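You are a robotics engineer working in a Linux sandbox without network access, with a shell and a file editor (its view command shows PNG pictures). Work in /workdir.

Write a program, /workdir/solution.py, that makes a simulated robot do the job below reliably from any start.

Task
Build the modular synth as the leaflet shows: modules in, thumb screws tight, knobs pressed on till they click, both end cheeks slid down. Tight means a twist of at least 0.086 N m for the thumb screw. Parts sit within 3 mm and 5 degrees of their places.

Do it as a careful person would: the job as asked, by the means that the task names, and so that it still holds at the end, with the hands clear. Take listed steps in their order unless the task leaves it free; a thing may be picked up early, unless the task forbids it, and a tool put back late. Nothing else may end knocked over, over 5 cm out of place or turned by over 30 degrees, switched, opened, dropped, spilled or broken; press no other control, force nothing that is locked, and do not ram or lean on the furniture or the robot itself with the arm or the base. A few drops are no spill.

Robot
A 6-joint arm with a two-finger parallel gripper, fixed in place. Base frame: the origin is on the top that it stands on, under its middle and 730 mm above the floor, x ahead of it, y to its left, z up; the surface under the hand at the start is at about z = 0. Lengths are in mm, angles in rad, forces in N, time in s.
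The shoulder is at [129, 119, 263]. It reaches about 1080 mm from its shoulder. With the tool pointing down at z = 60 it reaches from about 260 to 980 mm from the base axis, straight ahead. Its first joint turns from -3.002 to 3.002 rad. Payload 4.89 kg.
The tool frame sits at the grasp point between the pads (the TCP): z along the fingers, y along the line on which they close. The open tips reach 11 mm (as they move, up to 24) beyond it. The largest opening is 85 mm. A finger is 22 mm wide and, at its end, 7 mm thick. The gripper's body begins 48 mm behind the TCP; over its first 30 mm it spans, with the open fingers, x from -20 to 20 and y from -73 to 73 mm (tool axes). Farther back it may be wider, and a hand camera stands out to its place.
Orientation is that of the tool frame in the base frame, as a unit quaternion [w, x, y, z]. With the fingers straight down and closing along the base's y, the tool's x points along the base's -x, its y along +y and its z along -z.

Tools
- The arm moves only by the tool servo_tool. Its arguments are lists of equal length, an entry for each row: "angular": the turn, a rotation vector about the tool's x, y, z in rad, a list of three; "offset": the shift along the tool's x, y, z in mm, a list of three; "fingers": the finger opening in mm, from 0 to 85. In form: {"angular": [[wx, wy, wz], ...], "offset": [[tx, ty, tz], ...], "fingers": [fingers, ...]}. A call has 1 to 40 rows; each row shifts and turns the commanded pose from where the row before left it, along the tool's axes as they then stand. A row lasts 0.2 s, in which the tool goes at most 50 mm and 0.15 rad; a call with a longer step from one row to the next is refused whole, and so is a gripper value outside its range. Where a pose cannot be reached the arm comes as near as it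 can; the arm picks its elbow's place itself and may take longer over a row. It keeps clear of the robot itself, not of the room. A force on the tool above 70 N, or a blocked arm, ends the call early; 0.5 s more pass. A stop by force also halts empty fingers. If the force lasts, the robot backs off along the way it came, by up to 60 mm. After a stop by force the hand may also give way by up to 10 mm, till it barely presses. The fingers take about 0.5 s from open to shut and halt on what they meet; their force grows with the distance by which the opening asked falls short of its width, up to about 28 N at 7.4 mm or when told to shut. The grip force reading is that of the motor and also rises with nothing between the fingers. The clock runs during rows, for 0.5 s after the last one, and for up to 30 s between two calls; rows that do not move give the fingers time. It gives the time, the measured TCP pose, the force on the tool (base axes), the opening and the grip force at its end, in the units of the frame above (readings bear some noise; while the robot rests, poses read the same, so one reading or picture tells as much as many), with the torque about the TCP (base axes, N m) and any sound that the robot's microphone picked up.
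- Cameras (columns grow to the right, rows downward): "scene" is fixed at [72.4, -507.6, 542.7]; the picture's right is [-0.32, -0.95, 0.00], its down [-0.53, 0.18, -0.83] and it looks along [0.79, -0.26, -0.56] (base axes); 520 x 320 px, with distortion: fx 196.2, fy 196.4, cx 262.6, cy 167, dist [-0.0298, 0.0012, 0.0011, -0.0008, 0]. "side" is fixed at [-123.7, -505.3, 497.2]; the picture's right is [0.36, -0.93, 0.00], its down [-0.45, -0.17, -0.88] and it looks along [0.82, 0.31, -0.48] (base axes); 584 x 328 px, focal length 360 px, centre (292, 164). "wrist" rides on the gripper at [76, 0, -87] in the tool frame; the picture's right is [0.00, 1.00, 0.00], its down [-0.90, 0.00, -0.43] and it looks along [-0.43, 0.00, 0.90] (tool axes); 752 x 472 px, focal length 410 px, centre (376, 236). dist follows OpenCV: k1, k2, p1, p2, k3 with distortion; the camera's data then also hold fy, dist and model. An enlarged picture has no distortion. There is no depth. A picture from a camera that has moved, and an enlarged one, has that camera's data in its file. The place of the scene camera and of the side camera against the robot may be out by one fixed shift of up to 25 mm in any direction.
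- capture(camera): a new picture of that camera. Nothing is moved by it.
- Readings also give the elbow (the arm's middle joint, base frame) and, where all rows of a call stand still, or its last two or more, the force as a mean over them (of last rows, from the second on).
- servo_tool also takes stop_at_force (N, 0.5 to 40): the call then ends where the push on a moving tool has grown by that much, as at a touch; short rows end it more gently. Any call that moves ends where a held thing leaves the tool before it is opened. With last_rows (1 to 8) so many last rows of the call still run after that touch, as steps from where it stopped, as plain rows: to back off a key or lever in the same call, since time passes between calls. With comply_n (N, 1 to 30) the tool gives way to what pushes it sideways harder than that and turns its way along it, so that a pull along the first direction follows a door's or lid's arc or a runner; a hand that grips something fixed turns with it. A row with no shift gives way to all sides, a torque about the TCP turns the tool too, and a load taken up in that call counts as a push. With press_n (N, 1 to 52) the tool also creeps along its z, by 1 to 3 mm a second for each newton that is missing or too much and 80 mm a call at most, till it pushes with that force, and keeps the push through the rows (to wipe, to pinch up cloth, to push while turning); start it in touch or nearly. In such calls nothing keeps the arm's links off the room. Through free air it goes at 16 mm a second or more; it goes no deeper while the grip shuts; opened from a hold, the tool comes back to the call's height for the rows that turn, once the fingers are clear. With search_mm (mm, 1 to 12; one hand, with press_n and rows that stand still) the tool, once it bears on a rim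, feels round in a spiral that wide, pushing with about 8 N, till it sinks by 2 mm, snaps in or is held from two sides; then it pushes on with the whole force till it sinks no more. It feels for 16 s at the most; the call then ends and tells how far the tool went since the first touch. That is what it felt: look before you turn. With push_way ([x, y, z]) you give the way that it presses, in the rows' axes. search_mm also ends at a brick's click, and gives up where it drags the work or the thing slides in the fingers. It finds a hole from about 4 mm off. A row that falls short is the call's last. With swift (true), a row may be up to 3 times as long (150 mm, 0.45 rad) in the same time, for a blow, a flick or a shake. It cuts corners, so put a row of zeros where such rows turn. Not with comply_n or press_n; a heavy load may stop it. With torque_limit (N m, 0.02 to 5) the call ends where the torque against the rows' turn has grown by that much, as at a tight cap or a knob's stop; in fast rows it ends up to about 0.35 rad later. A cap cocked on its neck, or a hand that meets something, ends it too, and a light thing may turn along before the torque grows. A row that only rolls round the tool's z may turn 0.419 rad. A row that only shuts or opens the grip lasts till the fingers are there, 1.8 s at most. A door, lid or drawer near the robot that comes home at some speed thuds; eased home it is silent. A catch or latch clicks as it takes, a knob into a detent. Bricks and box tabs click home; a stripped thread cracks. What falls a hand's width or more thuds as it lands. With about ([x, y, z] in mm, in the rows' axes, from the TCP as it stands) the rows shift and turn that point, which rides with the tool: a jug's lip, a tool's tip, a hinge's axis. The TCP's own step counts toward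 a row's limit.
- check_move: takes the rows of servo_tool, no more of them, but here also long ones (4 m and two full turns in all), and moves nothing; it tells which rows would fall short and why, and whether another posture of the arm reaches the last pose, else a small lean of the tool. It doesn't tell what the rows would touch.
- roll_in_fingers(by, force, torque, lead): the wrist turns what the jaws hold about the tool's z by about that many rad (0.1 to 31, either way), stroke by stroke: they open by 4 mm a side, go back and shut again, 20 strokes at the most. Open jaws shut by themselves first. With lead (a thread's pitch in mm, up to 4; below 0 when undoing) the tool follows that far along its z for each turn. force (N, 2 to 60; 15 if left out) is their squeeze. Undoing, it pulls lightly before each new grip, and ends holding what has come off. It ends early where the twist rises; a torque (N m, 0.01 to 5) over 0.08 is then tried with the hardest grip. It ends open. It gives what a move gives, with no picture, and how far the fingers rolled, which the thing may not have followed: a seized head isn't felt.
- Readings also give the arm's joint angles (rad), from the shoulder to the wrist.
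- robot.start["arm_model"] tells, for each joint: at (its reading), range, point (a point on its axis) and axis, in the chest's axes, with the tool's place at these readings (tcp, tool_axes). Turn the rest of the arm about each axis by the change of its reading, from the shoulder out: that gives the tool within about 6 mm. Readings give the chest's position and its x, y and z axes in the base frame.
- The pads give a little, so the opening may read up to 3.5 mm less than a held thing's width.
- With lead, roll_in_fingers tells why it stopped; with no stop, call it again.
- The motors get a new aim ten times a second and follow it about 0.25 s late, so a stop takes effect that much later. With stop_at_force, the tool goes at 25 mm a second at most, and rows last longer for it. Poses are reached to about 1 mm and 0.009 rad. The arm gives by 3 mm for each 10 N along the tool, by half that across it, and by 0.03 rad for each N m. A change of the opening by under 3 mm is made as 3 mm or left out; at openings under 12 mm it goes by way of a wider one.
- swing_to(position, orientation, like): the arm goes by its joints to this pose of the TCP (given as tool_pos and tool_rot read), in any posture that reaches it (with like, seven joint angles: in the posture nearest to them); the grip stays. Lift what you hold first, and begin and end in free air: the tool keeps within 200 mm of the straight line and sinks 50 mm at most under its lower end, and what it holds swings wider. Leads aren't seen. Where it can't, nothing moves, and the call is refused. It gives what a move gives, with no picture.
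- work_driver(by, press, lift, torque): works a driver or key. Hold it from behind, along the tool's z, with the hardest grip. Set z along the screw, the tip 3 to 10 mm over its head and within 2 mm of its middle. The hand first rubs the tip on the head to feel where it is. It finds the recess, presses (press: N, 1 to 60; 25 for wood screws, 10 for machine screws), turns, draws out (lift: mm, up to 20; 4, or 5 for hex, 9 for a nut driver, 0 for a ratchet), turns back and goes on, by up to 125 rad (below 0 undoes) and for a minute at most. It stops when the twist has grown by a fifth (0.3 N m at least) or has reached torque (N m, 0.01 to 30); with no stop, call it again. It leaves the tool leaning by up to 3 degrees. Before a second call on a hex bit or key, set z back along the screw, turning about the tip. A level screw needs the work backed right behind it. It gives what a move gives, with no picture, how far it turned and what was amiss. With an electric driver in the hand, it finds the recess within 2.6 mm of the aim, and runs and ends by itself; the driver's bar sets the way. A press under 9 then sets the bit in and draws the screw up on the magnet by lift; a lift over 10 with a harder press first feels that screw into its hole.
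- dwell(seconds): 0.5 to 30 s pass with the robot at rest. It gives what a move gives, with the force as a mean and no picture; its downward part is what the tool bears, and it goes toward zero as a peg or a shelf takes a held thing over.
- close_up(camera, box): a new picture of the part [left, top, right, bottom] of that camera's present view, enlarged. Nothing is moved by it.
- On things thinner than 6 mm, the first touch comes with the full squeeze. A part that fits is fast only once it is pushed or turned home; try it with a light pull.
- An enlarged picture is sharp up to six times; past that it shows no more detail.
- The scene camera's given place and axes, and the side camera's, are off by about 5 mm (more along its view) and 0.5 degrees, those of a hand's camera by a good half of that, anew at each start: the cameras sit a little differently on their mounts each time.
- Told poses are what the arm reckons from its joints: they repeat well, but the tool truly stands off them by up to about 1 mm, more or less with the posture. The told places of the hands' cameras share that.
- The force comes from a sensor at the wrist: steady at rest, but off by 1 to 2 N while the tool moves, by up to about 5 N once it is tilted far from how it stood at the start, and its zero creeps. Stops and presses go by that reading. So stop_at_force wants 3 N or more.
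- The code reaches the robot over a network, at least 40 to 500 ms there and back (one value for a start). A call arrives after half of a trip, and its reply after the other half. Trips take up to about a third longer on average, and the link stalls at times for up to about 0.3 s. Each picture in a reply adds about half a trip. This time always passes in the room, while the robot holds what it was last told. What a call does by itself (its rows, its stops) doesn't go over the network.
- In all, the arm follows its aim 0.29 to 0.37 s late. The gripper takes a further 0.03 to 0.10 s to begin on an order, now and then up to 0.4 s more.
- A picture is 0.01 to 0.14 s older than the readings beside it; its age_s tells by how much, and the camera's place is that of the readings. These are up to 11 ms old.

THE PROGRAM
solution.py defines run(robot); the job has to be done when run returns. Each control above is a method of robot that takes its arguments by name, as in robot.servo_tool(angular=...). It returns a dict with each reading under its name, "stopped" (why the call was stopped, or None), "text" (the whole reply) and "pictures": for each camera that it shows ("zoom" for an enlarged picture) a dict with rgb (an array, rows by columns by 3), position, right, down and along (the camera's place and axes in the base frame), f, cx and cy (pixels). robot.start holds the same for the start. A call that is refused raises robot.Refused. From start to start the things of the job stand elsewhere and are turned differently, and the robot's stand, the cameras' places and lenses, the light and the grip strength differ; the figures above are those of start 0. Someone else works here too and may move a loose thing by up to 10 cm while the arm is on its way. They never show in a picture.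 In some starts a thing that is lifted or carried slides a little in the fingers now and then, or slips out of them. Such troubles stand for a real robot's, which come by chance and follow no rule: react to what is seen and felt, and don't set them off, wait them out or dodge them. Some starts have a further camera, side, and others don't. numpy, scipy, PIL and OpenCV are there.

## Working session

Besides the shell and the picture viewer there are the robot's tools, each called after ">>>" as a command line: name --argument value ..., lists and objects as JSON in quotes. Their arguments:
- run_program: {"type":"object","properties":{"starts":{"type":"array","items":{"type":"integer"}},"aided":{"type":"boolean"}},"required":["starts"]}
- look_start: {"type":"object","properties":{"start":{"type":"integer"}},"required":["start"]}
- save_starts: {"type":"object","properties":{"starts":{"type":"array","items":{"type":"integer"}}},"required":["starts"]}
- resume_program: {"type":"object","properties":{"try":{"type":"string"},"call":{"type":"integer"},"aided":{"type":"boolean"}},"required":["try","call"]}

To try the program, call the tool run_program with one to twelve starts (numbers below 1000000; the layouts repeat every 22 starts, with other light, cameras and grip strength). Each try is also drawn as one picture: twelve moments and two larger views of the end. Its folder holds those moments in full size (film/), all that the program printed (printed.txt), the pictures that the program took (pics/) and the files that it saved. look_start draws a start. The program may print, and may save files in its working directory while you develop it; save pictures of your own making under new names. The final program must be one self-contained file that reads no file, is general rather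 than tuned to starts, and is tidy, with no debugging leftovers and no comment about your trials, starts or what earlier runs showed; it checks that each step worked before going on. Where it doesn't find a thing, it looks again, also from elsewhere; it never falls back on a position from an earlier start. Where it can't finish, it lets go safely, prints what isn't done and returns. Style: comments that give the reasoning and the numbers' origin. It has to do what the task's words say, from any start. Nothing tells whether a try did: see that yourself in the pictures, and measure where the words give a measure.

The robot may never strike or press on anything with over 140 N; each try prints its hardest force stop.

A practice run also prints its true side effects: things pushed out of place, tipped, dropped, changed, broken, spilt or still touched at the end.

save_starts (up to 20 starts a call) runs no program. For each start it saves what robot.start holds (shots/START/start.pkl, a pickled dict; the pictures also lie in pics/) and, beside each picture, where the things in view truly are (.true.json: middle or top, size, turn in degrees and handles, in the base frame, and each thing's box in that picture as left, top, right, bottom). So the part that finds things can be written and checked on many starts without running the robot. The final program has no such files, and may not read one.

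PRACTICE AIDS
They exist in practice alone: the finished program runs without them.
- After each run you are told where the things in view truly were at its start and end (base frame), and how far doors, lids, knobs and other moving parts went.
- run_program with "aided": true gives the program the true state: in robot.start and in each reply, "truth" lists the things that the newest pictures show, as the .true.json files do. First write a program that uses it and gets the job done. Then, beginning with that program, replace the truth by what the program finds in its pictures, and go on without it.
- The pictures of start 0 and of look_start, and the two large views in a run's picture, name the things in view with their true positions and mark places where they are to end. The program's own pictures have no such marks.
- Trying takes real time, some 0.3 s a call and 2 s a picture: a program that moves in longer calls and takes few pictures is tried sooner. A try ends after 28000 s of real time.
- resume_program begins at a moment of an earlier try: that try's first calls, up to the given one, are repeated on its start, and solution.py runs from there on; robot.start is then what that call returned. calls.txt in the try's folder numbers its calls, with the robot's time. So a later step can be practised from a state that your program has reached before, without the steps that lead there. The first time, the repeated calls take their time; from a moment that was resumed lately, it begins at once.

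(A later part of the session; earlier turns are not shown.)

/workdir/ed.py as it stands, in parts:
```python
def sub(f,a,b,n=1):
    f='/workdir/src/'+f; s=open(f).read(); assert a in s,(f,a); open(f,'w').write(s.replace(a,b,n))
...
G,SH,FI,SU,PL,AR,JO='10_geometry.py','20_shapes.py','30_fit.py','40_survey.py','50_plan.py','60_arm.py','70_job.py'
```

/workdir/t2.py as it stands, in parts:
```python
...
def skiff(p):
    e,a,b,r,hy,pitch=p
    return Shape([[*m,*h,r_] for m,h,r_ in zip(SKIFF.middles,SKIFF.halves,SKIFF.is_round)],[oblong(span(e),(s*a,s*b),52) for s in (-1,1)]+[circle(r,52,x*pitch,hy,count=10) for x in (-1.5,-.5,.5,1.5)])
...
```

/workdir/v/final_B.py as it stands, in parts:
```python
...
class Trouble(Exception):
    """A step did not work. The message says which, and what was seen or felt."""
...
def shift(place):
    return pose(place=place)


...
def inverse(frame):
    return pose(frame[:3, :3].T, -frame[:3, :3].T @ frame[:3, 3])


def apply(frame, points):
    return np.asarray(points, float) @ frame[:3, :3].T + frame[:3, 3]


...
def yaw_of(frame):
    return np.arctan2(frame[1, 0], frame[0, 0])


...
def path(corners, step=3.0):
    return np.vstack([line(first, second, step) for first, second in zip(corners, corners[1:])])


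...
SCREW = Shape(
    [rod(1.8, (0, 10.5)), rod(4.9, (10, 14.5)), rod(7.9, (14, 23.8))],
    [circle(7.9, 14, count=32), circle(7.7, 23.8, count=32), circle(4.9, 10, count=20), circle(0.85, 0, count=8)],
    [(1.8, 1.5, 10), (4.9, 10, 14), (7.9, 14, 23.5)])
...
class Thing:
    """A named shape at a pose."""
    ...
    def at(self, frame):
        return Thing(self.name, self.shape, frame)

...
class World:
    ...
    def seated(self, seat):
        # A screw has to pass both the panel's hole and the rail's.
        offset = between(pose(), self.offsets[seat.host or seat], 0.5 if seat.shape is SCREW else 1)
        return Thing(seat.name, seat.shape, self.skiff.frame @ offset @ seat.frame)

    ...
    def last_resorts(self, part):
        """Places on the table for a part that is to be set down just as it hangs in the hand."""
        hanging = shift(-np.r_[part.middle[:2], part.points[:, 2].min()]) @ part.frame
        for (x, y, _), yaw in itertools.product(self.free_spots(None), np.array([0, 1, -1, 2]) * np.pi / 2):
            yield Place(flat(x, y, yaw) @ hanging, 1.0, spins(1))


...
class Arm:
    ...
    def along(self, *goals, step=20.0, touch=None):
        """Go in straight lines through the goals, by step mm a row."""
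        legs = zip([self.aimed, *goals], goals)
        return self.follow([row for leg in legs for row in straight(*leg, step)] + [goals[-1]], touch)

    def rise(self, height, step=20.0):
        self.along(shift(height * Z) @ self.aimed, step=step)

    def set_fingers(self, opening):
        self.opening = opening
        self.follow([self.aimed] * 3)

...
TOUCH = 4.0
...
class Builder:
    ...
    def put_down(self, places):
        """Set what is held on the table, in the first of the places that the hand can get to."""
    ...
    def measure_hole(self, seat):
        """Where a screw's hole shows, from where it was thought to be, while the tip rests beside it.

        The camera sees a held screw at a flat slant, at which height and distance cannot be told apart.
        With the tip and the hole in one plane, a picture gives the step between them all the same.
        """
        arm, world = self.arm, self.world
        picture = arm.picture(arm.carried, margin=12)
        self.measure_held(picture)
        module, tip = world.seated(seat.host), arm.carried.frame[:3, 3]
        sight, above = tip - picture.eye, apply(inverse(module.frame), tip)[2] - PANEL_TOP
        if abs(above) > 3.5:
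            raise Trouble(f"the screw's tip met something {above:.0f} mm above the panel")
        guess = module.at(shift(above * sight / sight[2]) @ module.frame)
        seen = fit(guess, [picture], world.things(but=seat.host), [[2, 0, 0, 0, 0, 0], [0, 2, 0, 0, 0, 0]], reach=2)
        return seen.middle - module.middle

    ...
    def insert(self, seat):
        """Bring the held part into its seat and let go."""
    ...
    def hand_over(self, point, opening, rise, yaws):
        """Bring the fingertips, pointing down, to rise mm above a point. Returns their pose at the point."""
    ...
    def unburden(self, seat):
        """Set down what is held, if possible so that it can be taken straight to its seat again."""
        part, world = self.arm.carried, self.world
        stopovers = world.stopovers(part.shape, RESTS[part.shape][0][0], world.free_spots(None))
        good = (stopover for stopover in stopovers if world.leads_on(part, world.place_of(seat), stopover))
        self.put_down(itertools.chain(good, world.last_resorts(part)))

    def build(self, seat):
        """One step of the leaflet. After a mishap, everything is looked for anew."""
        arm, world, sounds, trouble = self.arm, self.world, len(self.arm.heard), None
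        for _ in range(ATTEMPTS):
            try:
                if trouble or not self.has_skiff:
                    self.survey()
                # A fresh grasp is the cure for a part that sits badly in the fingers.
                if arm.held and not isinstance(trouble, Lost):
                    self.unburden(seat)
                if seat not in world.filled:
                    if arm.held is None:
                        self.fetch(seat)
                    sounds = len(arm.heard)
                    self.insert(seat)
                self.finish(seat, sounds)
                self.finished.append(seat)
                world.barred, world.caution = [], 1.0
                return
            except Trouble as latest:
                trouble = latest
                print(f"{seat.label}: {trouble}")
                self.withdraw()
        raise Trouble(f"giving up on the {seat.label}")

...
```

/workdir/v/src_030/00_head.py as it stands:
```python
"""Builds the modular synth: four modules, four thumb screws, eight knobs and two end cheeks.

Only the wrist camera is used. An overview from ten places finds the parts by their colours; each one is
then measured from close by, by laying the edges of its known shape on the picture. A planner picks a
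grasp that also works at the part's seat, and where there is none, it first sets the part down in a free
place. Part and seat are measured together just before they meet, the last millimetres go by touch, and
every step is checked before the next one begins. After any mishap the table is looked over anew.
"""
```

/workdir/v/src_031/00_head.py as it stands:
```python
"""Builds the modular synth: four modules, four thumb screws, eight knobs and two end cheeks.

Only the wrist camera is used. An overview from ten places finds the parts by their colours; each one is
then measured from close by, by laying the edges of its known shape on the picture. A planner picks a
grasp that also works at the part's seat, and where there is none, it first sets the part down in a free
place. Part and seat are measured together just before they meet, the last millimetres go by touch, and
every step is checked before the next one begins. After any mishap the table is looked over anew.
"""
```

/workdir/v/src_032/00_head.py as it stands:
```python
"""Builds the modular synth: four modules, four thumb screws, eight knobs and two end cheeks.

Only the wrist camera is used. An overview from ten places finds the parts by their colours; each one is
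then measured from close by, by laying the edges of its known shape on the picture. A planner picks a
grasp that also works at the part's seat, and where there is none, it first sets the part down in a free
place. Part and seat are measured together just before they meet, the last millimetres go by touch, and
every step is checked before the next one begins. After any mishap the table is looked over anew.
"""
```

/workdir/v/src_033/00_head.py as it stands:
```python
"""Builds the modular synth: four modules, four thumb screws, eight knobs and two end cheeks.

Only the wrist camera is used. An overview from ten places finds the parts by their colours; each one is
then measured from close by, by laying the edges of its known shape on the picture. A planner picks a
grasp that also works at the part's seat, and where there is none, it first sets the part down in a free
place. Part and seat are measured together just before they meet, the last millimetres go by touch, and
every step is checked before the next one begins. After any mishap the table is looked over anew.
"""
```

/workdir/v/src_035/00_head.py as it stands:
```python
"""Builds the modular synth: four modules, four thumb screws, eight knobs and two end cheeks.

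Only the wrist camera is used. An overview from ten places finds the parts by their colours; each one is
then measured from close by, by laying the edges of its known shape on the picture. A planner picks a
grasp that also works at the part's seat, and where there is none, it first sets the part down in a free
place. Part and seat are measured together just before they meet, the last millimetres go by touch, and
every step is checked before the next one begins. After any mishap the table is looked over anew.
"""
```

```bash
cd /workdir && grep -n "^def \|^class \|    def " solution.py | sed -n 1,200p; grep -n "stage" solution.py
```

```text
26:class Trouble(Exception):
30:class Lost(Trouble):
34:class Blocked(Trouble):
38:def best(pairs):
47:def pose(axes=np.eye(3), place=(0, 0, 0)):
53:def shift(place):
57:def turn(vector):
61:def flat(x, y, yaw, z=0.0):
66:def inverse(frame):
70:def apply(frame, points):
74:def unit(vectors):
78:def yaw_of(frame):
82:def heading(angle):
86:def turn_between(first, second):
91:def distance(first, second):
95:def angle_between(first, second):
99:def downward(yaw, pitch=0.0, roll=0.0):
107:class Kinematics:
110:    def __init__(self, start):
123:    def chain(self, joints):
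134:    def solve(self, tool):
165:def box(xs, ys, zs, is_round=False):
170:def rod(radius, zs, x=0.0, y=0.0):
174:def span(half):
178:def line(first, second, step=3.0):
186:def path(corners, step=3.0):
190:def oblong(xs, ys, z, step=3.0):
194:def circle(radius, z, x=0.0, y=0.0, count=16):
200:class Shape:
208:    def __init__(self, solids, edges=(np.zeros((0, 6)),), flanks=(), rounding=0.0, under=()):
216:    def gap(self, points):
226:    def hides(self, eye, points, swell):
238:    def outline(self, eye):
261:    def skin(self, index, step):
272:    def points(self):
303:def skiff_with(modules):
335:def resting(shape, degrees, axis=Y):
370:def tip_depth(opening):
375:class Hand:
378:    def __init__(self, opening):
385:            def finger(half, near, far, zs):
402:def hand_at(opening):
406:class Thing:
409:    def __init__(self, name, shape, frame):
412:    def at(self, frame):
416:    def middle(self):
420:    def bulk(self):
424:    def points(self):
428:    def stage(self):
435:    def gap(self, points):
438:    def hides(self, eye, points, swell):
442:    def outline(self, eye):
451:class Lens:
454:    def __init__(self):
458:class Picture:
459:    def __init__(self, data, lens, tool, opening, carried=None):
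470:    def camera(self):
474:    def eye(self):
477:    def of_carried(self):
483:    def project(self, points):
487:    def ground(self):
493:    def sample(self, points, image=None):
502:    def tints(self):
507:    def likeness(self, colour, points=None):
513:    def silhouette(self, thing, margin):
523:    def shows(self, points, thing, others):
533:def in_sight(eye, points, thing, others):
542:class Trace:
545:    def __init__(self, thing, picture, others, reach):
571:    def score(self, moves, blur):
579:    def nearest(self, moves, blur):
586:def twisted(frame, pivot, twist):
591:def twists_along(frame, shifts, turns):
596:def settle(traces, slopes, start):
610:def borne_out(thing, pictures, others):
616:def support(thing, pictures, others):
622:def fit(thing, pictures, others, twists, pivot=None, reach=6.0):
649:def fit_resting(thing, pictures, others, reach=6.0):
657:def fit_held(thing, picture, pads):
668:    def rated(guess):
680:def calibrate(lens, skiff, pictures):
702:    def poses(unknowns):
707:    def misses(unknowns):
751:def level(z, coarse=1):
755:def matches(field, halves, count, is_round=False, yaws=None):
775:class Survey:
778:    def __init__(self, pictures):
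785:    def strike(self, thing, margin=2):
790:    def votes(self, images, points):
796:    def field(self, name, z):
804:class Room:
807:    def __init__(self, survey):
821:    def find_leaflet(self, survey):
835:    def note_clutter(self, survey):
849:    def height(self, points):
854:def paint(thing, pictures, others):
875:def merit(thing, pictures, others):
881:def turned_round(thing, axis=Z):
886:def evidence(thing, pictures, others):
891:def find_skiff(survey, shape):
900:def hole_depth(skiff, pictures):
909:def floor_at(x, y, things):
916:def small_poses(name, x, y, others):
927:def best_of(guesses, pictures, others, reach, tries=3):
934:def notch_evidence(cheek, picture, others):
951:def either_end(part, pictures, others):
956:    def ends_of(thing):
972:def identify(module, pictures, others):
982:def colour_middle(name, point, picture):
991:def find_large(survey, name, others):
999:def find_toppled(survey, name, others):
1010:def find_small(name, x, y, pictures, others):
1016:def spot_small(survey, wanted, floor, others, where=True):
1024:def find_strays(pictures, wanted, skiff, others):
1032:def find_parts(survey, wanted, others):
1036:    def known():
1039:    def keep(worth, part, least):
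1097:class World:
1100:    def __init__(self, kinematics):
1112:    def modules(self):
1116:    def assembly(self):
1119:    def wanted(self, seats):
1122:    def around_assembly(self):
1125:    def seated(self, seat):
1130:    def place_of(self, seat):
1133:    def things(self, but=None):
1138:    def arm_balls(self, joints):
1147:    def spare(self, tool, opening, things, held=None, ease=0.0):
1185:    def spare_along(self, poses, opening, things, held=None, ease=0.0):
1193:    def sweep(self, joints, goal, step):
1201:    def raised(self, tool, opening, held, height):
1212:    def route(self, tool, joints, goal, opening, held):
1243:    def views(self, thing, away):
1254:    def ways_to(self, place, held, width, things, enough=np.inf):
1268:    def grasps(self, part, askew, place=None):
1296:    def serves(self, grasp, place, things):
1303:    def direct_grasp(self, part, place):
1308:    def any_grasps(self, part, place=None):
1312:    def without(self, *parts):
1317:    def blockers(self, part, place):
1319:        def in_the_way(*others):
1331:    def free_spots(self, but):
1349:    def stopovers(self, shape, rest, spots):
1359:    def leads_on(self, part, place, stopover):
1369:    def moves(self, part, stage, spots, tries):
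1379:    def relay(self, part, place):
1388:    def last_resorts(self, part):
1406:def aimed_at(point, yaw, pitch, away):
1411:def righted(tool):
1417:def drawn_in(tool):
1422:def between(first, second, share):
1428:def straight(first, second, step):
1435:def poses_for(place, held, width):
1454:def spins(count):
1458:def grip_across(part):
1469:def grips_on(part, askew):
1527:class Arm:
1528:    def __init__(self, robot):
1540:    def tool(self):
1545:    def joints(self):
1549:    def width(self):
1553:    def carried(self):
1556:    def call(self, name, aimed=None, **arguments):
1573:    def follow(self, poses, touch=None):
1591:    def along(self, *goals, step=20.0, touch=None):
1596:    def rise(self, height, step=20.0):
1599:    def set_fingers(self, opening):
1603:    def picture(self, *things, margin=10.0):
1626:class Seat:
1634:    def __init__(self, label, name, shape, frame, host, way):
1638:def list_seats():
1685:class Builder:
1686:    def __init__(self, robot):
1693:    def travel(self, goal, opening=None):
1707:    def pictures_from(self, poses, *things):
1718:    def find_view(self, thing, liking, nearest=250):
1729:    def look_at(self, thing, liking=lambda sight: 0.0, nearest=250):
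1733:    def look_from_both_sides(self, thing, across, slant, nearest=250):
1738:    def survey(self):
1768:    def locate_skiff(self, overview):
1793:    def inspect(self, part):
1823:    def candidates(self, name):
1833:    def fetch(self, seat):
1856:    def bring_nearer(self, part):
1865:    def take(self, part, grasp):
1889:    def back_out(self, grasp, reason):
1896:    def measure_held(self, picture):
1903:    def let_go(self):
1910:    def put_down(self, places):
1923:    def refit(self, seat, picture):
1936:    def measure_skiff(self, seat):
1944:    def measure_hole(self, seat):
1961:    def aim(self, seat, offset, near=None):
1968:    def lower(self, seat, miss):
1984:    def thread(self, seat, miss):
1999:    def insert(self, seat):
2015:    def measure_seated(self, seat):
2034:    def hand_over(self, point, opening, rise, yaws):
2047:    def tighten(self, seat, height):
2066:    def press(self, seat, height, force):
342:# How each part can come to rest, by stages. From the first it can be taken to its seat, and each other
428:    def stage(self):
429:        """At which stage of RESTS a part is. One that leans on something is past them all."""
432:        stages = [stage for stage, rests in enumerate(RESTS[self.shape]) for rest in rests if rest[2, :3] @ up > 0.99]
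433:        return 0 if up[2] > 0.99 else min(stages, default=len(RESTS[self.shape]))
960:    leads = np.array([4.0 * (end.stage == 0) for end in ends_of(part)])
974:    if module.stage > 0:
978:    named = [Thing(name, MODULE, module.frame) for name in (MODULES if module.stage == 0 else [module.name])]
1305:        grasps = itertools.islice(self.grasps(part, False, place), 40 if part.stage == 0 else 0)
1360:        """Whether a part at a stopover could be taken to its place, or else be turned to an earlier stage."""
1363:            if part.stage == 0:
1367:            return any(self.moves(part, part.stage - 1, [(*part.bulk[:2], np.inf)], 3))
1369:    def moves(self, part, stage, spots, tries):
1370:        """Pairs of a grasp and a stopover at which it can leave a part resting at a stage."""
1372:        for rest in RESTS[part.shape][stage]:
1382:        for stage in range(len(RESTS[part.shape]))[:part.stage + 1]:
1383:            for grasp, stopover in self.moves(part, stage, spots, 12):
1485:    if not is_round and part.stage > 0 and abs(axes[2, 1]) < 0.7:
1803:        worth, seen, least = 1.0, part, SURE if part.stage else (FAINT + SURE) / 2
1812:        if seen.shape is KNOB and seen.stage == 1:
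1836:        # At worst another part is moved out of the way, and this one is set down at every stage of RESTS.
1882:        low, high = (7, grasp.width + 9) if grasp.askew or part.stage else (grasp.width - 2.5, grasp.width + 2.5)
2158:    for stage in (builder.work, builder.leave):
2160:            stage()
```

```bash
cd /workdir && cat build.py; ls src; cat ed.py; ls *.py; sed -n 20,40p solution.py; sed -n 1125,1137p solution.py; sed -n 1331,1404p solution.py; sed -n 1527,1592p solution.py; sed -n 312,368p solution.py
```

```text
"""build.py [final | only=N | state=path]"""
import sys,glob,base64,pickle,re
src=''.join(open(f).read() for f in sorted(glob.glob('/workdir/src/*.py')))
a=dict(x.split('=') if '=' in x else (x,1) for x in sys.argv[1:])
if 'final' not in a:
    st=start=None
    if 'state' in a:
        st=base64.b64encode(open(a['state'],'rb').read()).decode()
        s=pickle.load(open('/workdir/shots/0/start.pkl','rb')); w=dict(s['pictures']['wrist']); import numpy as np; w['rgb']=w['rgb'][:2,:2]
        start=base64.b64encode(pickle.dumps(dict(arm_model=s['arm_model'],pictures={'wrist':w}))).decode()
    names=[n for n in re.findall(r'    def (\w+)\(',src[src.index('class Builder'):]) if n not in ('__init__','travel','aim','pictures_from','look_at','look_from_both_sides','candidates','at','review','work','find_view')]
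    src+=f"\n_STATE={st!r}\n_START={start!r}\n_ONLY={int(a.get('only',0))}\n_WRAP={names!r}\n"+open('/workdir/dev_tail.py').read()
open('/workdir/solution.py','w').write(src); compile(src,'s','exec')
00_head.py
10_geometry.py
20_shapes.py
30_fit.py
40_survey.py
50_plan.py
60_arm.py
70_job.py
def sub(f,a,b,n=1):
    f='/workdir/src/'+f; s=open(f).read(); assert a in s,(f,a); open(f,'w').write(s.replace(a,b,n))
def cut(f,a,b,new):
    f='/workdir/src/'+f; s=open(f).read(); i=s.index(a); j=s.index(b,i) if b else len(s); open(f,'w').write(s[:i]+new+s[j:])
G,SH,FI,SU,PL,AR,JO='10_geometry.py','20_shapes.py','30_fit.py','40_survey.py','50_plan.py','60_arm.py','70_job.py'
base.py
build.py
dev_collect.py
dev_tail.py
dv.py
e1.py
e2.py
ed.py
ends.py
ev.py
geo0.py
lint.py
mont.py
p.py
rs.py
solution.py
st1.py
st2.py
st3.py
t1.py
t10.py
t11.py
t12.py
t13.py
t14.py
t15.py
t16.py
t17.py
t18.py
t19.py
t2.py
t20.py
t21.py
t22.py
t23.py
t24.py
t25.py
t26.py
t27.py
t28.py
t29.py
t3.py
t30.py
t31.py
t32.py
t33.py
t34.py
t35.py
t36.py
t37.py
t38.py
t39.py
t4.py
t40.py
t41.py
t42.py
t43.py
t44.py
t45.py
t46.py
t47.py
t48.py
t49.py
t5.py
t50.py
t51.py
t52.py
t53.py
t54.py
t6.py
t7.py
t8.py
t9.py
tools_truth.py
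x1.py
x2.py
x3.py
x4.py
from scipy.spatial.transform import Rotation

X, Y, Z = np.eye(3)
DEG = np.pi / 180


class Trouble(Exception):
    """A step did not work. The message says which, and what was seen or felt."""


class Lost(Trouble):
    """A thing is not where it was last seen."""


class Blocked(Trouble):
    """The arm cannot get to where it is sent."""


def best(pairs):
    """Of pairs of a rating and something, the one that is rated highest."""
    return max(pairs, key=lambda pair: pair[0])
    def seated(self, seat):
        # A screw has to pass both the panel's hole and the rail's.
        offset = between(pose(), self.offsets[seat.host or seat], 0.5 if seat.shape is SCREW else 1)
        return Thing(seat.name, seat.shape, self.skiff.frame @ offset @ seat.frame)

    def place_of(self, seat):
        return Place(self.seated(seat).frame, seat.way[-1][1], spins(24 if seat.shape.flanks else 1), True)

    def things(self, but=None):
        known = [self.room and self.room.leaflet, self.skiff, self.strip, *self.loose]
        return [thing for thing in known if thing and thing is not but] + [
            self.seated(seat) for seat in self.filled if seat is not but]

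    def free_spots(self, but):
        """Bare places on the table with the most room round them, where the arm works easily."""
        points = level(5, 10).reshape(-1, 3)
        # Wood farther than this from the side wall may be the floor: the table is 800 mm deep.
        bare = self.room.bare & (MAP_Y < self.room.side + 780)[:, None]
        room = np.minimum(CELL * ndimage.distance_transform_edt(bare)[::10, ::10].ravel(), 130)
        for thing in self.things(but):
            room = np.minimum(room, thing.gap(points))
        # Near the wall the hand is cramped, and near the open edge a part that slips may roll off the table.
        outlying = np.abs(points[:, 1] - self.room.side - 480)
        awkward = np.abs(np.hypot(points[:, 0], points[:, 1]) - 620)
        worth = room - 0.15 * awkward - 0.3 * outlying
        spots = []
        for index in np.argsort(-worth)[:300]:
            if all(np.linalg.norm(points[index, :2] - spot[:2]) > 70 for spot in spots):
                spots.append(np.r_[points[index, :2], room[index]])
        return spots[:4]

    def stopovers(self, shape, rest, spots):
        """Places on the table, at the spots that have room enough, for a shape that rests in one way."""
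        turns = [0] if shape.flanks and abs(rest[2, 2]) > 0.9 else [0, 1, -1, 2, -2, 3, -3, 4]
        leeway = spins(12 if shape.flanks else 1)
        # A module that is let go within 30 degrees of lying on its side comes to lie so.
        if shape is MODULE and abs(rest[2, 2]) < 0.5:
            leeway += [twisted(pose(), shape.bulk, np.r_[0, 0, 0, angle * Y]) for angle in span(17 * DEG)]
        return [Place(flat(x, y, np.arctan2(y, x) + (4 + eighths) * np.pi / 4) @ rest, 1.0, leeway)
                for x, y, room in spots for eighths in turns if room > shape.radius + 5]

    def leads_on(self, part, place, stopover):
        """Whether a part at a stopover could be taken to its place, or else be turned to an earlier stage."""
        with self.without(part):
            part = part.at(stopover.frame)
            if part.stage == 0:
                # It will come to rest a little off, one way or the other.
                misses = np.outer((-1, 1), (3, 3, 0, 0, 0, 5 * DEG))
                return all(self.direct_grasp(part.at(twisted(part.frame, part.bulk, miss)), place) for miss in misses)
            return any(self.moves(part, part.stage - 1, [(*part.bulk[:2], np.inf)], 3))

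    def moves(self, part, stage, spots, tries):
        """Pairs of a grasp and a stopover at which it can leave a part resting at a stage."""
        things = self.things(but=part)
        for rest in RESTS[part.shape][stage]:
            stopovers = self.stopovers(part.shape, rest, spots)
            grasps = list(itertools.islice(self.any_grasps(part, stopovers[0]), tries)) if stopovers else []
            for stopover in stopovers:
                able = (grasp for grasp in grasps if self.serves(grasp, stopover, things))
                yield from ((grasp, stopover) for grasp in itertools.islice(able, 1))

    def relay(self, part, place):
        """A grasp and a stopover that bring a part as much nearer to its place as one move can, or None."""
        spots = self.free_spots(part)
        for stage in range(len(RESTS[part.shape]))[:part.stage + 1]:
            for grasp, stopover in self.moves(part, stage, spots, 12):
                if distance(stopover.frame, part.frame) > 12 and self.leads_on(part, place, stopover):
                    return grasp, stopover
        return None

    def last_resorts(self, part):
        """Places on the table for a part that is to be set down just as it hangs in the hand."""
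        hanging = shift(-np.r_[part.middle[:2], part.points[:, 2].min()]) @ part.frame
        for (x, y, _), yaw in itertools.product(self.free_spots(None), np.array([0, 1, -1, 2]) * np.pi / 2):
            yield Place(flat(x, y, yaw) @ hanging, 1.0, spins(1))


CAMERA_AT = np.array([76.3, 0.0, -87.0])
# The line of sight through row 170 of the wrist picture, in tool axes; the fingertips stay below row 290.
CLEAR_SIGHT = np.array([-np.sin(0.285), 0.0, np.cos(0.285)])
# The distances from a grasp at which the way in and the way out are checked. The last ones are their ends.
APPROACH, LIFT = (4, 9, 14, 20, 27, 35, 44, 55, 70, 85), (0, 15, 35, 70)
# A screw stands 10 mm deep in the strip, so every lift begins straight up.
UNSEAT = 13.0
# The fingers let go by opening this much more than the part's width.
LET_GO = 8.0

class Arm:
    def __init__(self, robot):
        self.robot, self.reading, self.lens = robot, robot.start, Lens()
        # Rows count from the commanded pose, which the arm only follows in steps of 1 mm and
        # 0.009 rad. Keeping track of it stops those steps from adding up.
        self.aimed, self.opening = self.tool, min(self.width, 85.0)
        # What the fingers hold, as a thing in the tool frame, and how wide it was when they closed.
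        self.held, self.held_width = None, 0.0
        self.heard = []
        first = Picture(robot.start["pictures"]["wrist"], self.lens, self.tool, self.width)
        self.camera_in_tool, self.optics = inverse(self.tool) @ first.told, (first.size, first.focal)

    @property
    def tool(self):
        w, x, y, z = self.reading["tool_rot"]
        return pose(Rotation.from_quat([x, y, z, w]).as_matrix(), self.reading["tool_pos"])

    @property
    def joints(self):
        return np.delete(self.reading["joint angles"], 2)

    @property
    def width(self):
        return self.reading["gripper_width"]

    @property
    def carried(self):
        return self.held.at(self.tool @ self.held.frame)

    def call(self, name, aimed=None, **arguments):
        try:
            self.reading = getattr(self.robot, name)(**arguments)
        except self.robot.Refused as refusal:
            raise Trouble(f"{name} was refused: {refusal}") from refusal
        arrived = aimed is not None and not self.reading["stopped"] and "out of reach" not in self.reading["text"]
        # The arm stands within half a step of its commanded pose; any more is an error of the tracking.
        ahead = inverse(self.tool) @ aimed if arrived else pose()
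        offset, angular = ahead[:3, 3].clip(-0.6, 0.6), turn_between(pose(), ahead).clip(-0.005, 0.005)
        self.aimed = self.tool @ shift(offset) @ turn(angular)
        self.heard += [row for row in self.reading["text"].splitlines() if row.startswith("heard")]
        # Even a module's panel or a screw's shank would keep the fingers 2 mm apart.
        if self.held is not None and self.width < 1.2:
            name, self.held = self.held.name, None
            raise Lost(f"the {name} left the fingers")
        return self.reading["stopped"]

    def follow(self, poses, touch=None):
        """Go through the poses. With touch, stop where the push grows by that many N and say if it did."""
        poses = [self.aimed, *poses]
        for first in range(0, len(poses) - 1, 40):
            pairs = list(zip(poses[first:first + 40], poses[first + 1:]))
            stopped = self.call(
                "servo_tool", pairs[-1][1], angular=[turn_between(*pair).tolist() for pair in pairs],
                offset=[(inverse(here) @ there)[:3, 3].tolist() for here, there in pairs],
                fingers=[float(self.opening)] * len(pairs), **({"stop_at_force": touch} if touch else {}))
            if stopped and touch:
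                return True
            if stopped:
                raise Blocked(f"a move was stopped: {stopped}")
        if distance(self.tool, poses[-1]) > 12:
            self.aimed = self.tool
            raise Blocked("a move fell short")
        return False

    def along(self, *goals, step=20.0, touch=None):
        """Go in straight lines through the goals, by step mm a row."""
CHEEK = Shape(
    [box(span(CHEEK_HALF), span(68.8), (0.4, CHEEK_TOP - 0.4))],
    [line((-CHEEK_HALF, y, 0), (-CHEEK_HALF, y, 44), step=2) for y in span(SLOT_HALF)]
    + [line((-CHEEK_HALF, -SLOT_HALF, 46), (-CHEEK_HALF, SLOT_HALF, 46), step=2)]
    + [line((-6.5, y, CHEEK_TOP - 0.7), (6.5, y, CHEEK_TOP - 0.7), step=0.7) for y in span(68.7)], rounding=1.5)
# The wood round the slot, which is 6.4 mm deep.
SLOTTED = Shape(
    [box((-1.6, CHEEK_HALF), span(68.8), (0, CHEEK_TOP)), box(span(CHEEK_HALF), span(68.8), (46, CHEEK_TOP))]
    + [box(span(CHEEK_HALF), (side * SLOT_HALF, side * 68.8), (0, CHEEK_TOP)) for side in (-1, 1)])

# A thumb screw stands on its tip: shank, collar and knurled head.
SCREW = Shape(
    [rod(1.8, (0, 10.5)), rod(4.9, (10, 14.5)), rod(7.9, (14, 23.8))],
    [circle(7.9, 14, count=32), circle(7.7, 23.8, count=32), circle(4.9, 10, count=20), circle(0.85, 0, count=8)],
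    [(1.8, 1.5, 10), (4.9, 10, 14), (7.9, 14, 23.5)])

KNOB_TOP = 17.0
KNOB = Shape(
    [rod(9.5, (0, 15.4)), rod(8, (15, KNOB_TOP))],
    [circle(9.5, 0, count=32), circle(9.5, 15.4, count=32), circle(8, KNOB_TOP, count=32), circle(3.2, 0, count=24)],
    [(9.5, 0, 15.4)])


def resting(shape, degrees, axis=Y):
    """A shape's pose on the table when it is tipped over by so much, with its bulk above the origin."""
    tipped = turn(degrees * DEG * axis)
    x, y, _ = apply(tipped, shape.bulk)
    return shift((-x, -y, -apply(tipped, shape.points)[:, 2].min())) @ tipped


# How each part can come to rest, by stages. From the first it can be taken to its seat, and each other
# one is a quarter turn of the hand or less from the one before. The angles follow from the solids; a
# screw, say, lies on its head's flank or on the head's rim and its tip.
RESTS = {
    MODULE: [[resting(MODULE, angle) for angle in angles] for angles in ((0,), span(83), (*span(134.5), 180))],
    CHEEK: [[resting(CHEEK, 0)], [resting(CHEEK, angle, X) for angle in span(90)],
            [resting(CHEEK, angle) for angle in (*span(90), 180)]],
    SCREW: [[resting(SCREW, angle) for angle in angles] for angles in ((90, 65), (180,))],
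    KNOB: [[resting(KNOB, angle)] for angle in (0, 90, 180)],
}

# A wooden strip, in whose holes screws may stand.
STRIP_TOP, STRIP_HOLES = 18.0, (-75.0, -25.0, 25.0, 75.0)
STRIP = Shape(
    [box(span(100), span(17.8), (0, STRIP_TOP))],
    [oblong(span(100), span(17.8), STRIP_TOP)] + [circle(2.5, STRIP_TOP, x, count=8) for x in STRIP_HOLES])

# A leaflet's sheet, from the middle of its lower edge. It leans back by 30 degrees on a hollow stand.
LEAFLET_HALF, LEAFLET_LENGTH, LEAFLET_LEAN, LEAFLET_FOOT = 210.0, 304.0, 30 * DEG, 195.0
LEAFLET = Shape(
    [box(span(LEAFLET_HALF), (-4, 0), (0, LEAFLET_LENGTH)),
     box(span(LEAFLET_HALF - 20), (-100, 0), (0, LEAFLET_LENGTH))],
    [path([(x, 0, z) for x, z in ((-LEAFLET_HALF, LEAFLET_LENGTH), (-LEAFLET_HALF, 0), (LEAFLET_HALF, 0),
                                  (LEAFLET_HALF, LEAFLET_LENGTH))], step=8)])

PAD_HALF, PAD_THICK = 11.0, 7.0
```

```bash
cd /workdir && cat dev_tail.py; cat rs.py; sed -n 366,404p solution.py; sed -n 1254,1267p solution.py; sed -n 1435,1456p solution.py; sed -n 203,212p runs/035_start308/calls.txt; sed -n 244,252p runs/035_start308/calls.txt
```

```text
# ======================= DEV HARNESS (not in the final program) =======================
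import pickle, io, base64, time, traceback, zlib
np.set_printoptions(precision=1, suppress=True, linewidth=200)
_SH = dict(SKIFF=SKIFF, MODULE=MODULE, CHEEK=CHEEK, SCREW=SCREW, KNOB=KNOB, STRIP=STRIP, LEAFLET=LEAFLET, **{f'sk{i}': skiff_with(i) for i in range(5)})
_D = dict(calls=0, pics=0, depth=0, t=0., events=[], truth=None, b=None)
_F = open('log.txt', 'w')
def _log(*a): print(f"{_D['calls']:4d} p{_D['pics']:<3d} {_D['t']:6.0f} " + ' ' * _D['depth'], *a, file=_F, flush=True)
def _enc(o):
    b = _D['b']
    if isinstance(o, Thing): return ('T', o.name, next((k for k, v in _SH.items() if v is o.shape), None), o.frame)
    if isinstance(o, Seat): return ('S', b.seats.index(o))
    if isinstance(o, Picture): return ('P', o.index, o.tool, o.opening_, [_enc(t) for t in o.blinds[1:]])
    if isinstance(o, (list, tuple)): return [_enc(x) for x in o]
    return o
def _dec(o, b):
    if isinstance(o, tuple) and o[0] == 'T': return Thing(o[1], _SH.get(o[2], SKIFF), o[3])
    if isinstance(o, tuple) and o[0] == 'S': return b.seats[o[1]]
    if isinstance(o, list): return [_dec(x, b) for x in o]
    return o
def _snap(b):
    w = b.world
    return dict(lens=dict(b.arm.lens.__dict__), held=_enc(b.arm.held), held_width=b.arm.held_width, opening=b.arm.opening, surveys=b.surveys, finished=_enc(b.finished), cam=b.arm.camera_in_tool, focal=b.arm.optics,
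                room=w.room and {k: _enc(v) for k, v in w.room.__dict__.items()}, offsets=[(_enc(k), v) for k, v in w.offsets.items()], kin=dict(w.kinematics.__dict__),
                world={k: _enc(getattr(w, k)) for k in ('skiff', 'strip', 'loose', 'filled')})
def _restore(b, s):
    w = b.world; b.arm.lens.__dict__.update(s['lens']); b.arm.held = _dec(s['held'], b); b.arm.held_width = s['held_width']; b.arm.opening = s['opening']; b.surveys = s['surveys']; b.is_calibrated = b.has_skiff = True; b.finished = _dec(s['finished'], b)
    b.arm.camera_in_tool = s['cam']; b.arm.optics = s['focal']; w.kinematics.__dict__.update(s['kin'])
    if s['room']: w.room = Room.__new__(Room); w.room.__dict__.update({k: _dec(v, b) for k, v in s['room'].items()})
    for k, v in s['offsets']: w.offsets[_dec(k, b)] = v
    for k, v in s['world'].items(): setattr(w, k, _dec(v, b))
def _say(o):
    if isinstance(o, Thing):
        f = o.frame; return f"<{o.name} {o.middle} yaw {yaw_of(f) / DEG:.1f} z{np.round(f[:3, 2], 2).tolist()}>" if abs(f[2, 2]) < .9999 else f"<{o.name} {o.middle} yaw {yaw_of(f) / DEG:.1f}>"
    if isinstance(o, Seat): return o.label
    if isinstance(o, tuple) and len(o) == 2: return str(o)
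    if isinstance(o, Grasp): return f"grasp(tilt {np.arccos(min(1, -o.tool[2, 2])) / DEG:.0f} w{o.width} o{o.opening} askew {o.askew})"
    if isinstance(o, (float, np.floating)): return f"{o:.2f}"
    if isinstance(o, (bool, int, str)) or o is None: return str(o)
    return '.'
_TR = {}; _REAL = collections.Counter()
def _odd(T):
    for t in T or []:
        k = (t['name'], tuple(np.round(np.array(t['centre']) / 6)))
        tl = t.get('tilt') or 0
        if k not in _TR and (8 < tl if 'screw' not in t['name'] else 8 < tl < 80 or tl > 100): _log('ODD', t['name'], t['centre'], t['yaw'], tl)
        _TR[k] = 1
class _Proxy:
    def __init__(s, r): s._r = r; s.start = r.start; s.Refused = r.Refused
    def __getattr__(s, n):
        def f(**k):
            w0 = time.time(); r = getattr(s._r, n)(**k); _REAL[n] += time.time() - w0; _D['calls'] += 1; _D['t'] = r.get('t', _D['t'])
            if r.get('pictures'): _D['pics'] += 1; _D['truth'] = r.get('truth'); _odd(r.get('truth'))
            else:
                extra = [l for l in r['text'].splitlines() if l.startswith(('heard', 'fingers rolled', 'out of reach'))]
                _log(f"~{n[:5]} n{len(k.get('fingers', []))} f{k.get('stop_at_force', '')} -> {r['tool_pos']} w{r['gripper_width']} F{r['force']}", (r['stopped'] or '')[:70], *extra)
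            return r
        return f
_pinit = Picture.__init__
def _pi(s, data, lens, tool, opening, *a): _pinit(s, data, lens, tool, opening, *a); s.index = _D['pics']; s.opening_ = opening
Picture.__init__ = _pi
def _wrap(cls, name):
    f = getattr(cls, name)
    def g(s, *a, **k):
        if name in ('build', 'insert', 'finish', 'take') and _D['b']:
            open(f"state_{_D['calls']:04d}_{name}.pkl", 'wb').write(zlib.compress(pickle.dumps(_snap(_D['b'])))) if name == 'build' else None
        _log(name, *map(_say, a)); _D['depth'] += 1; t0 = time.process_time()
        try:
            r = f(s, *a, **k)
            if name == 'survey':
                _log('lens', s.arm.lens.error[:3, 3], 'skiff', _say(s.world.skiff), 'far', s.world.room.far, 'leaflet', s.world.room.leaflet.frame[:2, 3]); _log('loose', ' '.join(f"{p.name}{np.round(p.middle[:2]).astype(int).tolist()}{'s%d' % p.stage if p.stage else ''}" for p in s.world.loose))
            if name == 'measure_held': _log('held', s.arm.held.frame[:3, 3], np.round(s.arm.held.frame[:3, 2], 3).tolist(), _say(s.arm.carried), _true(s.arm.carried))
            if name == 'refit': _log('skiff', _say(s.world.skiff), 'seat', _say(s.world.seated(a[0])))
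            if name == 'measure_hole': _log('hole', r)
            if name in ('thread', 'lower'): _log('->', r, 'height', f"{(inverse(s.world.seated(a[0]).frame) @ s.arm.carried.frame)[2, 3]:.1f}")
            if name == 'inspect': _log('->', r, _say(a[0]), _true(a[0]))
            if name == 'measure_seated': _log('->', _say(r), _true(s.world.seated(a[0])))
            return r
        except Trouble as e:
            if not hasattr(e, 'seen'): e.seen = 1; _log('!!!', type(e).__name__, e)
            raise
        finally: _D['depth'] -= 1
    setattr(cls, name, g)
def _true(th):
    T = [t for t in _D['truth'] or [] if th.name in t['name']]
    if not T: return ''
    t = min(T, key=lambda t: np.linalg.norm(np.array(t['centre']) - th.middle)); return f"TRUE {t['centre']} yaw {t['yaw']} tilt {t.get('tilt')}"
for _n in _WRAP:
    if hasattr(Builder, _n): _wrap(Builder, _n)
def _spy(name):
    f = globals()[name]
    def g(thing, pictures, others):
        r = f(thing, pictures, others); who = traceback.extract_stack(limit=2)[0].name
        if hasattr(Builder, who) and 1:
            _log(f"{name} {r:.2f} in {who}"); _D['events'].append((who, name, r, _enc(thing), _enc(pictures), _enc(others), dict(pictures[0].lens.__dict__)))
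        return r
    globals()[name] = g
_spy('support'); _spy('merit')
_bo = best_of
def best_of(guesses, pictures, others, *a, **k):
    r = _bo(guesses, pictures, others, *a, **k)
    if len(pictures) < 4: _log(f"best_of {r[0]:.2f} {r[1].name}"); _D['events'].append(('inspect', 'merit', r[0], _enc(r[1]), _enc(pictures), _enc(others), dict(pictures[0].lens.__dict__)))
    return r
_fh = fit_held
def fit_held(thing, picture, pads):
    r = _fh(thing, picture, pads); _log(f"fit_held {r[0]:.2f} moved {distance(r[1].frame, thing.frame):.1f} {np.linalg.norm(turn_between(r[1].frame, thing.frame)) / DEG:.1f}deg"); _D['events'].append(('held', 'support', r[0], _enc(r[1]), _enc([picture]), [], dict(picture.lens.__dict__))); return r
_ee = either_end
def either_end(part, pictures, others):
    r = _ee(part, pictures, others); _log(f"either_end {r[0]:.2f} {_say(r[1])} stage {r[1].stage}"); _D['events'].append(('either', 'merit', r[0], _enc(r[1]), _enc(pictures), _enc(others), dict(pictures[0].lens.__dict__))); return r
_binit = Builder.__init__
def _bi(s, robot):
    if _STATE:
        st = pickle.loads(zlib.decompress(base64.b64decode(_STATE))); robot.start = dict(robot.start, **pickle.loads(base64.b64decode(_START)))
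    _binit(s, robot); _D['b'] = s
    if _STATE: _restore(s, st)
    if _ONLY: s.seats[:] = s.seats[:_ONLY]
Builder.__init__ = _bi
_build = Builder.build
def _b2(s, seat, *a):
    if _STATE and seat in s.finished and not _D.get('begun'): return
    _D['begun'] = 1
    return _build(s, seat, *a)
Builder.build = _b2
_run = run
def run(robot):
    t0 = time.time()
    try: _run(_Proxy(robot))
    except Exception: _log(traceback.format_exc()); print(traceback.format_exc()[-900:])
    finally:
        pickle.dump(_D['events'], open('events.pkl', 'wb')); print(f"calls {_D['calls']} pics {_D['pics']} t {_D['t']:.0f} real {time.time() - t0:.0f} cpu {time.process_time():.0f} from {time.strftime('%H:%M', time.gmtime(t0))}"); _log({k: round(v) for k, v in _REAL.items()})
"""restore a Builder offline from a state file"""
from dv import *
import zlib,types
def dec(o,b):
    if isinstance(o,tuple) and o[0]=='T': return Thing(o[1],SHP.get(o[2],SKIFF),o[3])
    if isinstance(o,tuple) and o[0]=='S': return b.seats[o[1]]
    if isinstance(o,list): return [dec(x,b) for x in o]
    return o
def restore(path):
    s=pickle.loads(zlib.decompress(open(path,'rb').read())); b=Builder.__new__(Builder); b.seats=list_seats()
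    k=Kinematics.__new__(Kinematics); k.__dict__.update(s['kin']); w=b.world=World(k)
    w.room=Room.__new__(Room); w.room.__dict__.update({k:dec(v,b) for k,v in s['room'].items()})
    for k,v in s['offsets']: w.offsets[dec(k,b)]=v
    for k,v in s['world'].items(): setattr(w,k,dec(v,b))
    b.lens=Lens(); b.lens.__dict__.update(s['lens']); return b

PAD_HALF, PAD_THICK = 11.0, 7.0


def tip_depth(opening):
    """How far the fingertips reach beyond the TCP. They swing on links of 57 mm, farthest near 10 mm."""
    return 24 - 57.15 + np.sqrt(57.15 ** 2 - (opening / 2 - 4.9) ** 2)


class Hand:
    """The gripper, its camera and the last wrist joint in the tool frame, at one opening."""

    def __init__(self, opening):
        tip, inner = tip_depth(opening), opening / 2
        # Each solid with the room that it has to keep and the spacing of the points that stand for it.
        parts = [(box(span(20), span(40), (-95, -46)), 5, 15), (rod(38, (-135, -78)), 6, 14),
                 (rod(40, (-200, -135)), 10, 20), (box((36, 99), span(13), (-120, -83)), 6, 12),
                 (box((-56, -36), span(20), (-126, -82)), 6, 14)]
        for side in (-1, 1):
            def finger(half, near, far, zs):
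                return box(span(half), (side * near, side * far), zs)
            parts += [(finger(PAD_HALF, inner, inner + PAD_THICK, (tip - 37.5, tip)), 0.7, 5),
                      (finger(7.5, inner + PAD_THICK, inner + 13.5, (tip - 40, tip - 4.5)), 1.2, 6),
                      (finger(14, inner, inner + 33, (tip - 58, tip - 39)), 3, 10),
                      (finger(14, 35, 62 + opening / 8, (-85, tip - 55)), 4, 15)]
        self.shape = Shape([solid for solid, _, _ in parts])
        skins = [self.shape.skin(index, step) for index, (_, _, step) in enumerate(parts)]
        self.points = np.vstack(skins)
        self.room = np.concatenate([np.full(len(skin), part[1]) for skin, part in zip(skins, parts)])
        # Only the fingers may go so low that they could meet a small thing that was overlooked.
        self.floor = self.room + 20 * (self.room > 3)
        # What can come between the camera and the work: the fingers, with their links' front edges.
        self.fingers = Shape([solid for solid, _, _ in parts[5:]])


@functools.cache
def hand_at(opening):
    return Hand(opening)

    def ways_to(self, place, held, width, things, enough=np.inf):
        """Tool poses that set a held thing in a place, with their spare room, the best first."""
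        found = []
        for tool, fall in poses_for(place, held, width):
            above = [shift(rise * Z) @ tool for rise in (0, 12, 35, 80)]
            spare = min(self.spare(tool, width, things), self.spare_along(above, width + LET_GO, things))
            # An elbow that is bent by 0.5 rad keeps 25 mm of reach in hand.
            if spare >= 0 and self.kinematics.solve(tool)[2] > 0.5 * place.is_seat:
                # A wrist near the middle of its range leaves room to correct the aim.
                found.append((min(spare, 4) - 0.4 * abs(self.kinematics.solve(tool)[5]) - fall, tool))
                if len(found) >= enough:
                    break
        return [tool for _, tool in sorted(found, key=lambda pair: -pair[0])]

def poses_for(place, held, width):
    """The tool poses from which a held thing can be let go into a place, and how far it then falls."""
    hands = [hand_at(round(opening)) for opening in (width, width + LET_GO)]
    for leeway in place.leeway:
        tool = place.frame @ leeway @ inverse(held.frame)
        # Seen at less than 12 degrees, a hole in a panel shrinks to a line. Seen from on top, a screw's
        # head hides its tip.
        sight = unit(apply(tool, CAMERA_AT) - place.frame[:3, 3])
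        if place.is_seat and (sight[2] < np.sin(12 * DEG) or held.shape is SCREW and tool[2, 0] > 0.25):
            continue
        # The hand slants by 57 degrees at most. A part that it has turned over may have to fall the last
        # bit, for the fingers then end lower than the part does.
        if tool[2, 2] < -0.55:
            lowest = min(apply(tool, held.points)[:, 2].min(),
                         *((apply(tool, hand.points)[:, 2] - hand.floor).min() for hand in hands))
            if lowest > -11:
                yield shift(max(place.let_go, 0.3 - lowest) * Z) @ tool, max(-lowest, 0)


def spins(count):
    return [turn(2 * np.pi * index / count * Z) for index in range(count)]

203 619.9 s servo_tool
204 622.1 s servo_tool
205 627.9 s servo_tool
206 628.0 s close_up
207 629.9 s servo_tool
208 632.9 s servo_tool
209 633.1 s capture
210 635.2 s servo_tool
211 635.3 s capture
212 637.4 s servo_tool
244 737.6 s servo_tool
245 737.7 s close_up
246 740.3 s servo_tool
247 741.7 s servo_tool
248 741.8 s close_up
249 745.9 s servo_tool
250 749.1 s servo_tool
251 749.2 s capture
252 751.3 s servo_tool
```

```bash
cd /workdir && cat > /tmp/e9.py <<'E'
import sys; sys.path.insert(0,'/workdir')
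from ed import *
sub('00_head.py','''class Blocked(Trouble):''','''class Occupied(Trouble):
    """Something stands where a part is to go."""


class Blocked(Trouble):''')
sub(JO,'''            raise Trouble(f"the screw's tip met something {above:.0f} mm above the panel")
''','''            # Only the head of another screw can hold the hand up 12 mm high at this place.
            raise (Occupied if above > 12 else Trouble)(f"the screw was stopped {above:.0f} mm above the panel")
''')
sub(JO,'''    def build(self, seat):
''','''    def clear(self, seat):
        """Feel for a screw that was left standing beside its hole, and carry it off to the table."""
        arm, world = self.arm, self.world
        # With its tip on the rail it stands 8 mm high. The fingers close along the rail, just above
        # where the head of a tight screw would end, so that they cannot pull on the skiff.
        stray = Thing(seat.name, SCREW, shift(8 * Z) @ world.seated(seat).frame)
        tool = self.hand_over(apply(stray.frame, 17 * Z), 30.0, 45, yaw_of(world.skiff.frame) + np.pi / 2 * np.r_[-1, 1])
        if not arm.along(shift(20 * Z) @ tool, tool, step=4, touch=TOUCH):
            arm.set_fingers(0.0)
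            if arm.width > 7:
                arm.held, arm.held_width = stray.at(inverse(arm.tool) @ stray.frame), arm.width
        arm.rise(60, 12)
        if arm.held:
            self.put_down(world.last_resorts(arm.carried))

    def build(self, seat):
''')
sub(JO,'''                    self.unburden(seat)
                if seat not in world.filled:''','''                    self.unburden(seat)
                if isinstance(trouble, Occupied):
                    self.clear(seat)
                if seat not in world.filled:''')
E
grep -n "class Blocked" src/*.py; ./py /tmp/e9.py && ./py build.py final && diff v/final_B.py solution.py; ./py lint.py; sed -n 1100,1130p solution.py
```

```text
src/10_geometry.py:25:class Blocked(Trouble):
shadow x flat
shadow y flat
shadow z flat
shadow angle heading
shadow radius solve
shadow radius rod
shadow x rod
shadow y rod
shadow z oblong
shadow radius circle
shadow z circle
shadow x circle
shadow y circle
shadow angles circle
shadow radius outline
shadow side outline
shadow x outline
shadow y outline
shadow x skiff_with
shadow x resting
shadow y resting
shadow side __init__
shadow x fit_held
shadow y fit_held
shadow z fit_held
shadow z level
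shadow x matches
shadow y matches
shadow z field
shadow x find_leaflet
shadow z note_clutter
shadow x find_skiff
shadow y find_skiff
shadow x hole_depth
shadow x floor_at
shadow y floor_at
shadow top genexpr
shadow x small_poses
shadow y small_poses
shadow x notch_evidence
shadow z notch_evidence
shadow y notch_evidence
shadow z find_large
shadow x find_large
shadow y find_large
shadow x find_toppled
shadow y find_toppled
shadow x find_small
shadow y find_small
shadow x genexpr
shadow y genexpr
shadow angles sweep
shadow angle stopovers
shadow x stopovers
shadow y stopovers
shadow x last_resorts
shadow y last_resorts
shadow side genexpr
shadow x tool
shadow y tool
shadow z tool
shadow side genexpr
shadow x list_seats
shadow y list_seats
shadow side list_seats
shadow side find_view
shadow side look_from_both_sides
shadow x survey
shadow y survey
shadow top locate_skiff
shadow x genexpr
shadow y genexpr
shadow x lower
shadow z lower
shadow x insert
shadow y insert
shadow top press
unused in strike {'mask'}
unused in __init__ {'mask'}
never used run
120 2164
    def __init__(self, kinematics):
        self.kinematics = kinematics
        self.room = self.skiff = self.strip = None
        self.loose, self.filled = [], []
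        # Tool poses that have failed in the present step, whatever the cause was.
        self.barred = []
        # The share of the usual room that is kept round the arm and between the fingers and a part.
        self.caution = 1.0
        # A module has a little play in its bay, and takes its shafts and its hole along.
        self.offsets = collections.defaultdict(pose)

    @property
    def modules(self):
        return sum(seat.shape is MODULE for seat in self.filled)

    @property
    def assembly(self):
        return Thing("skiff", skiff_with(self.modules), self.skiff.frame)

    def wanted(self, seats):
        return [seat.name for seat in seats if seat not in self.filled]

    def around_assembly(self):
        return self.loose + [self.seated(seat) for seat in self.filled if seat.shape is not MODULE]

    def seated(self, seat):
        # A screw has to pass both the panel's hole and the rail's.
        offset = between(pose(), self.offsets[seat.host or seat], 0.5 if seat.shape is SCREW else 1)
        return Thing(seat.name, seat.shape, self.skiff.frame @ offset @ seat.frame)

    def place_of(self, seat):
Traceback (most recent call last):
  File "/tmp/e9.py", line 3, in <module>
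    sub('00_head.py','''class Blocked(Trouble):''','''class Occupied(Trouble):
    ~~~^^^^^^^^^^^^^^^^^^^^^^^^^^^^^^^^^^^^^^^^^^^^^^^^^^^^^^^^^^^^^^^^^^^^^^^
        """Something stands where a part is to go."""
        ^^^^^^^^^^^^^^^^^^^^^^^^^^^^^^^^^^^^^^^^^^^^^
    
    
    
    
    class Blocked(Trouble):''')
    ^^^^^^^^^^^^^^^^^^^^^^^^^^^
  File "/workdir/ed.py", line 2, in sub
    f='/workdir/src/'+f; s=open(f).read(); assert a in s,(f,a); open(f,'w').write(s.replace(a,b,n))
                                                  ^^^^^^
AssertionError: ('/workdir/src/00_head.py', 'class Blocked(Trouble):')
```

>>> save_starts --starts '[308]'

```text
shots/308: start.pkl, pics/000_scene.true.json, pics/000_wrist.true.json, pics/000_side.true.json
```

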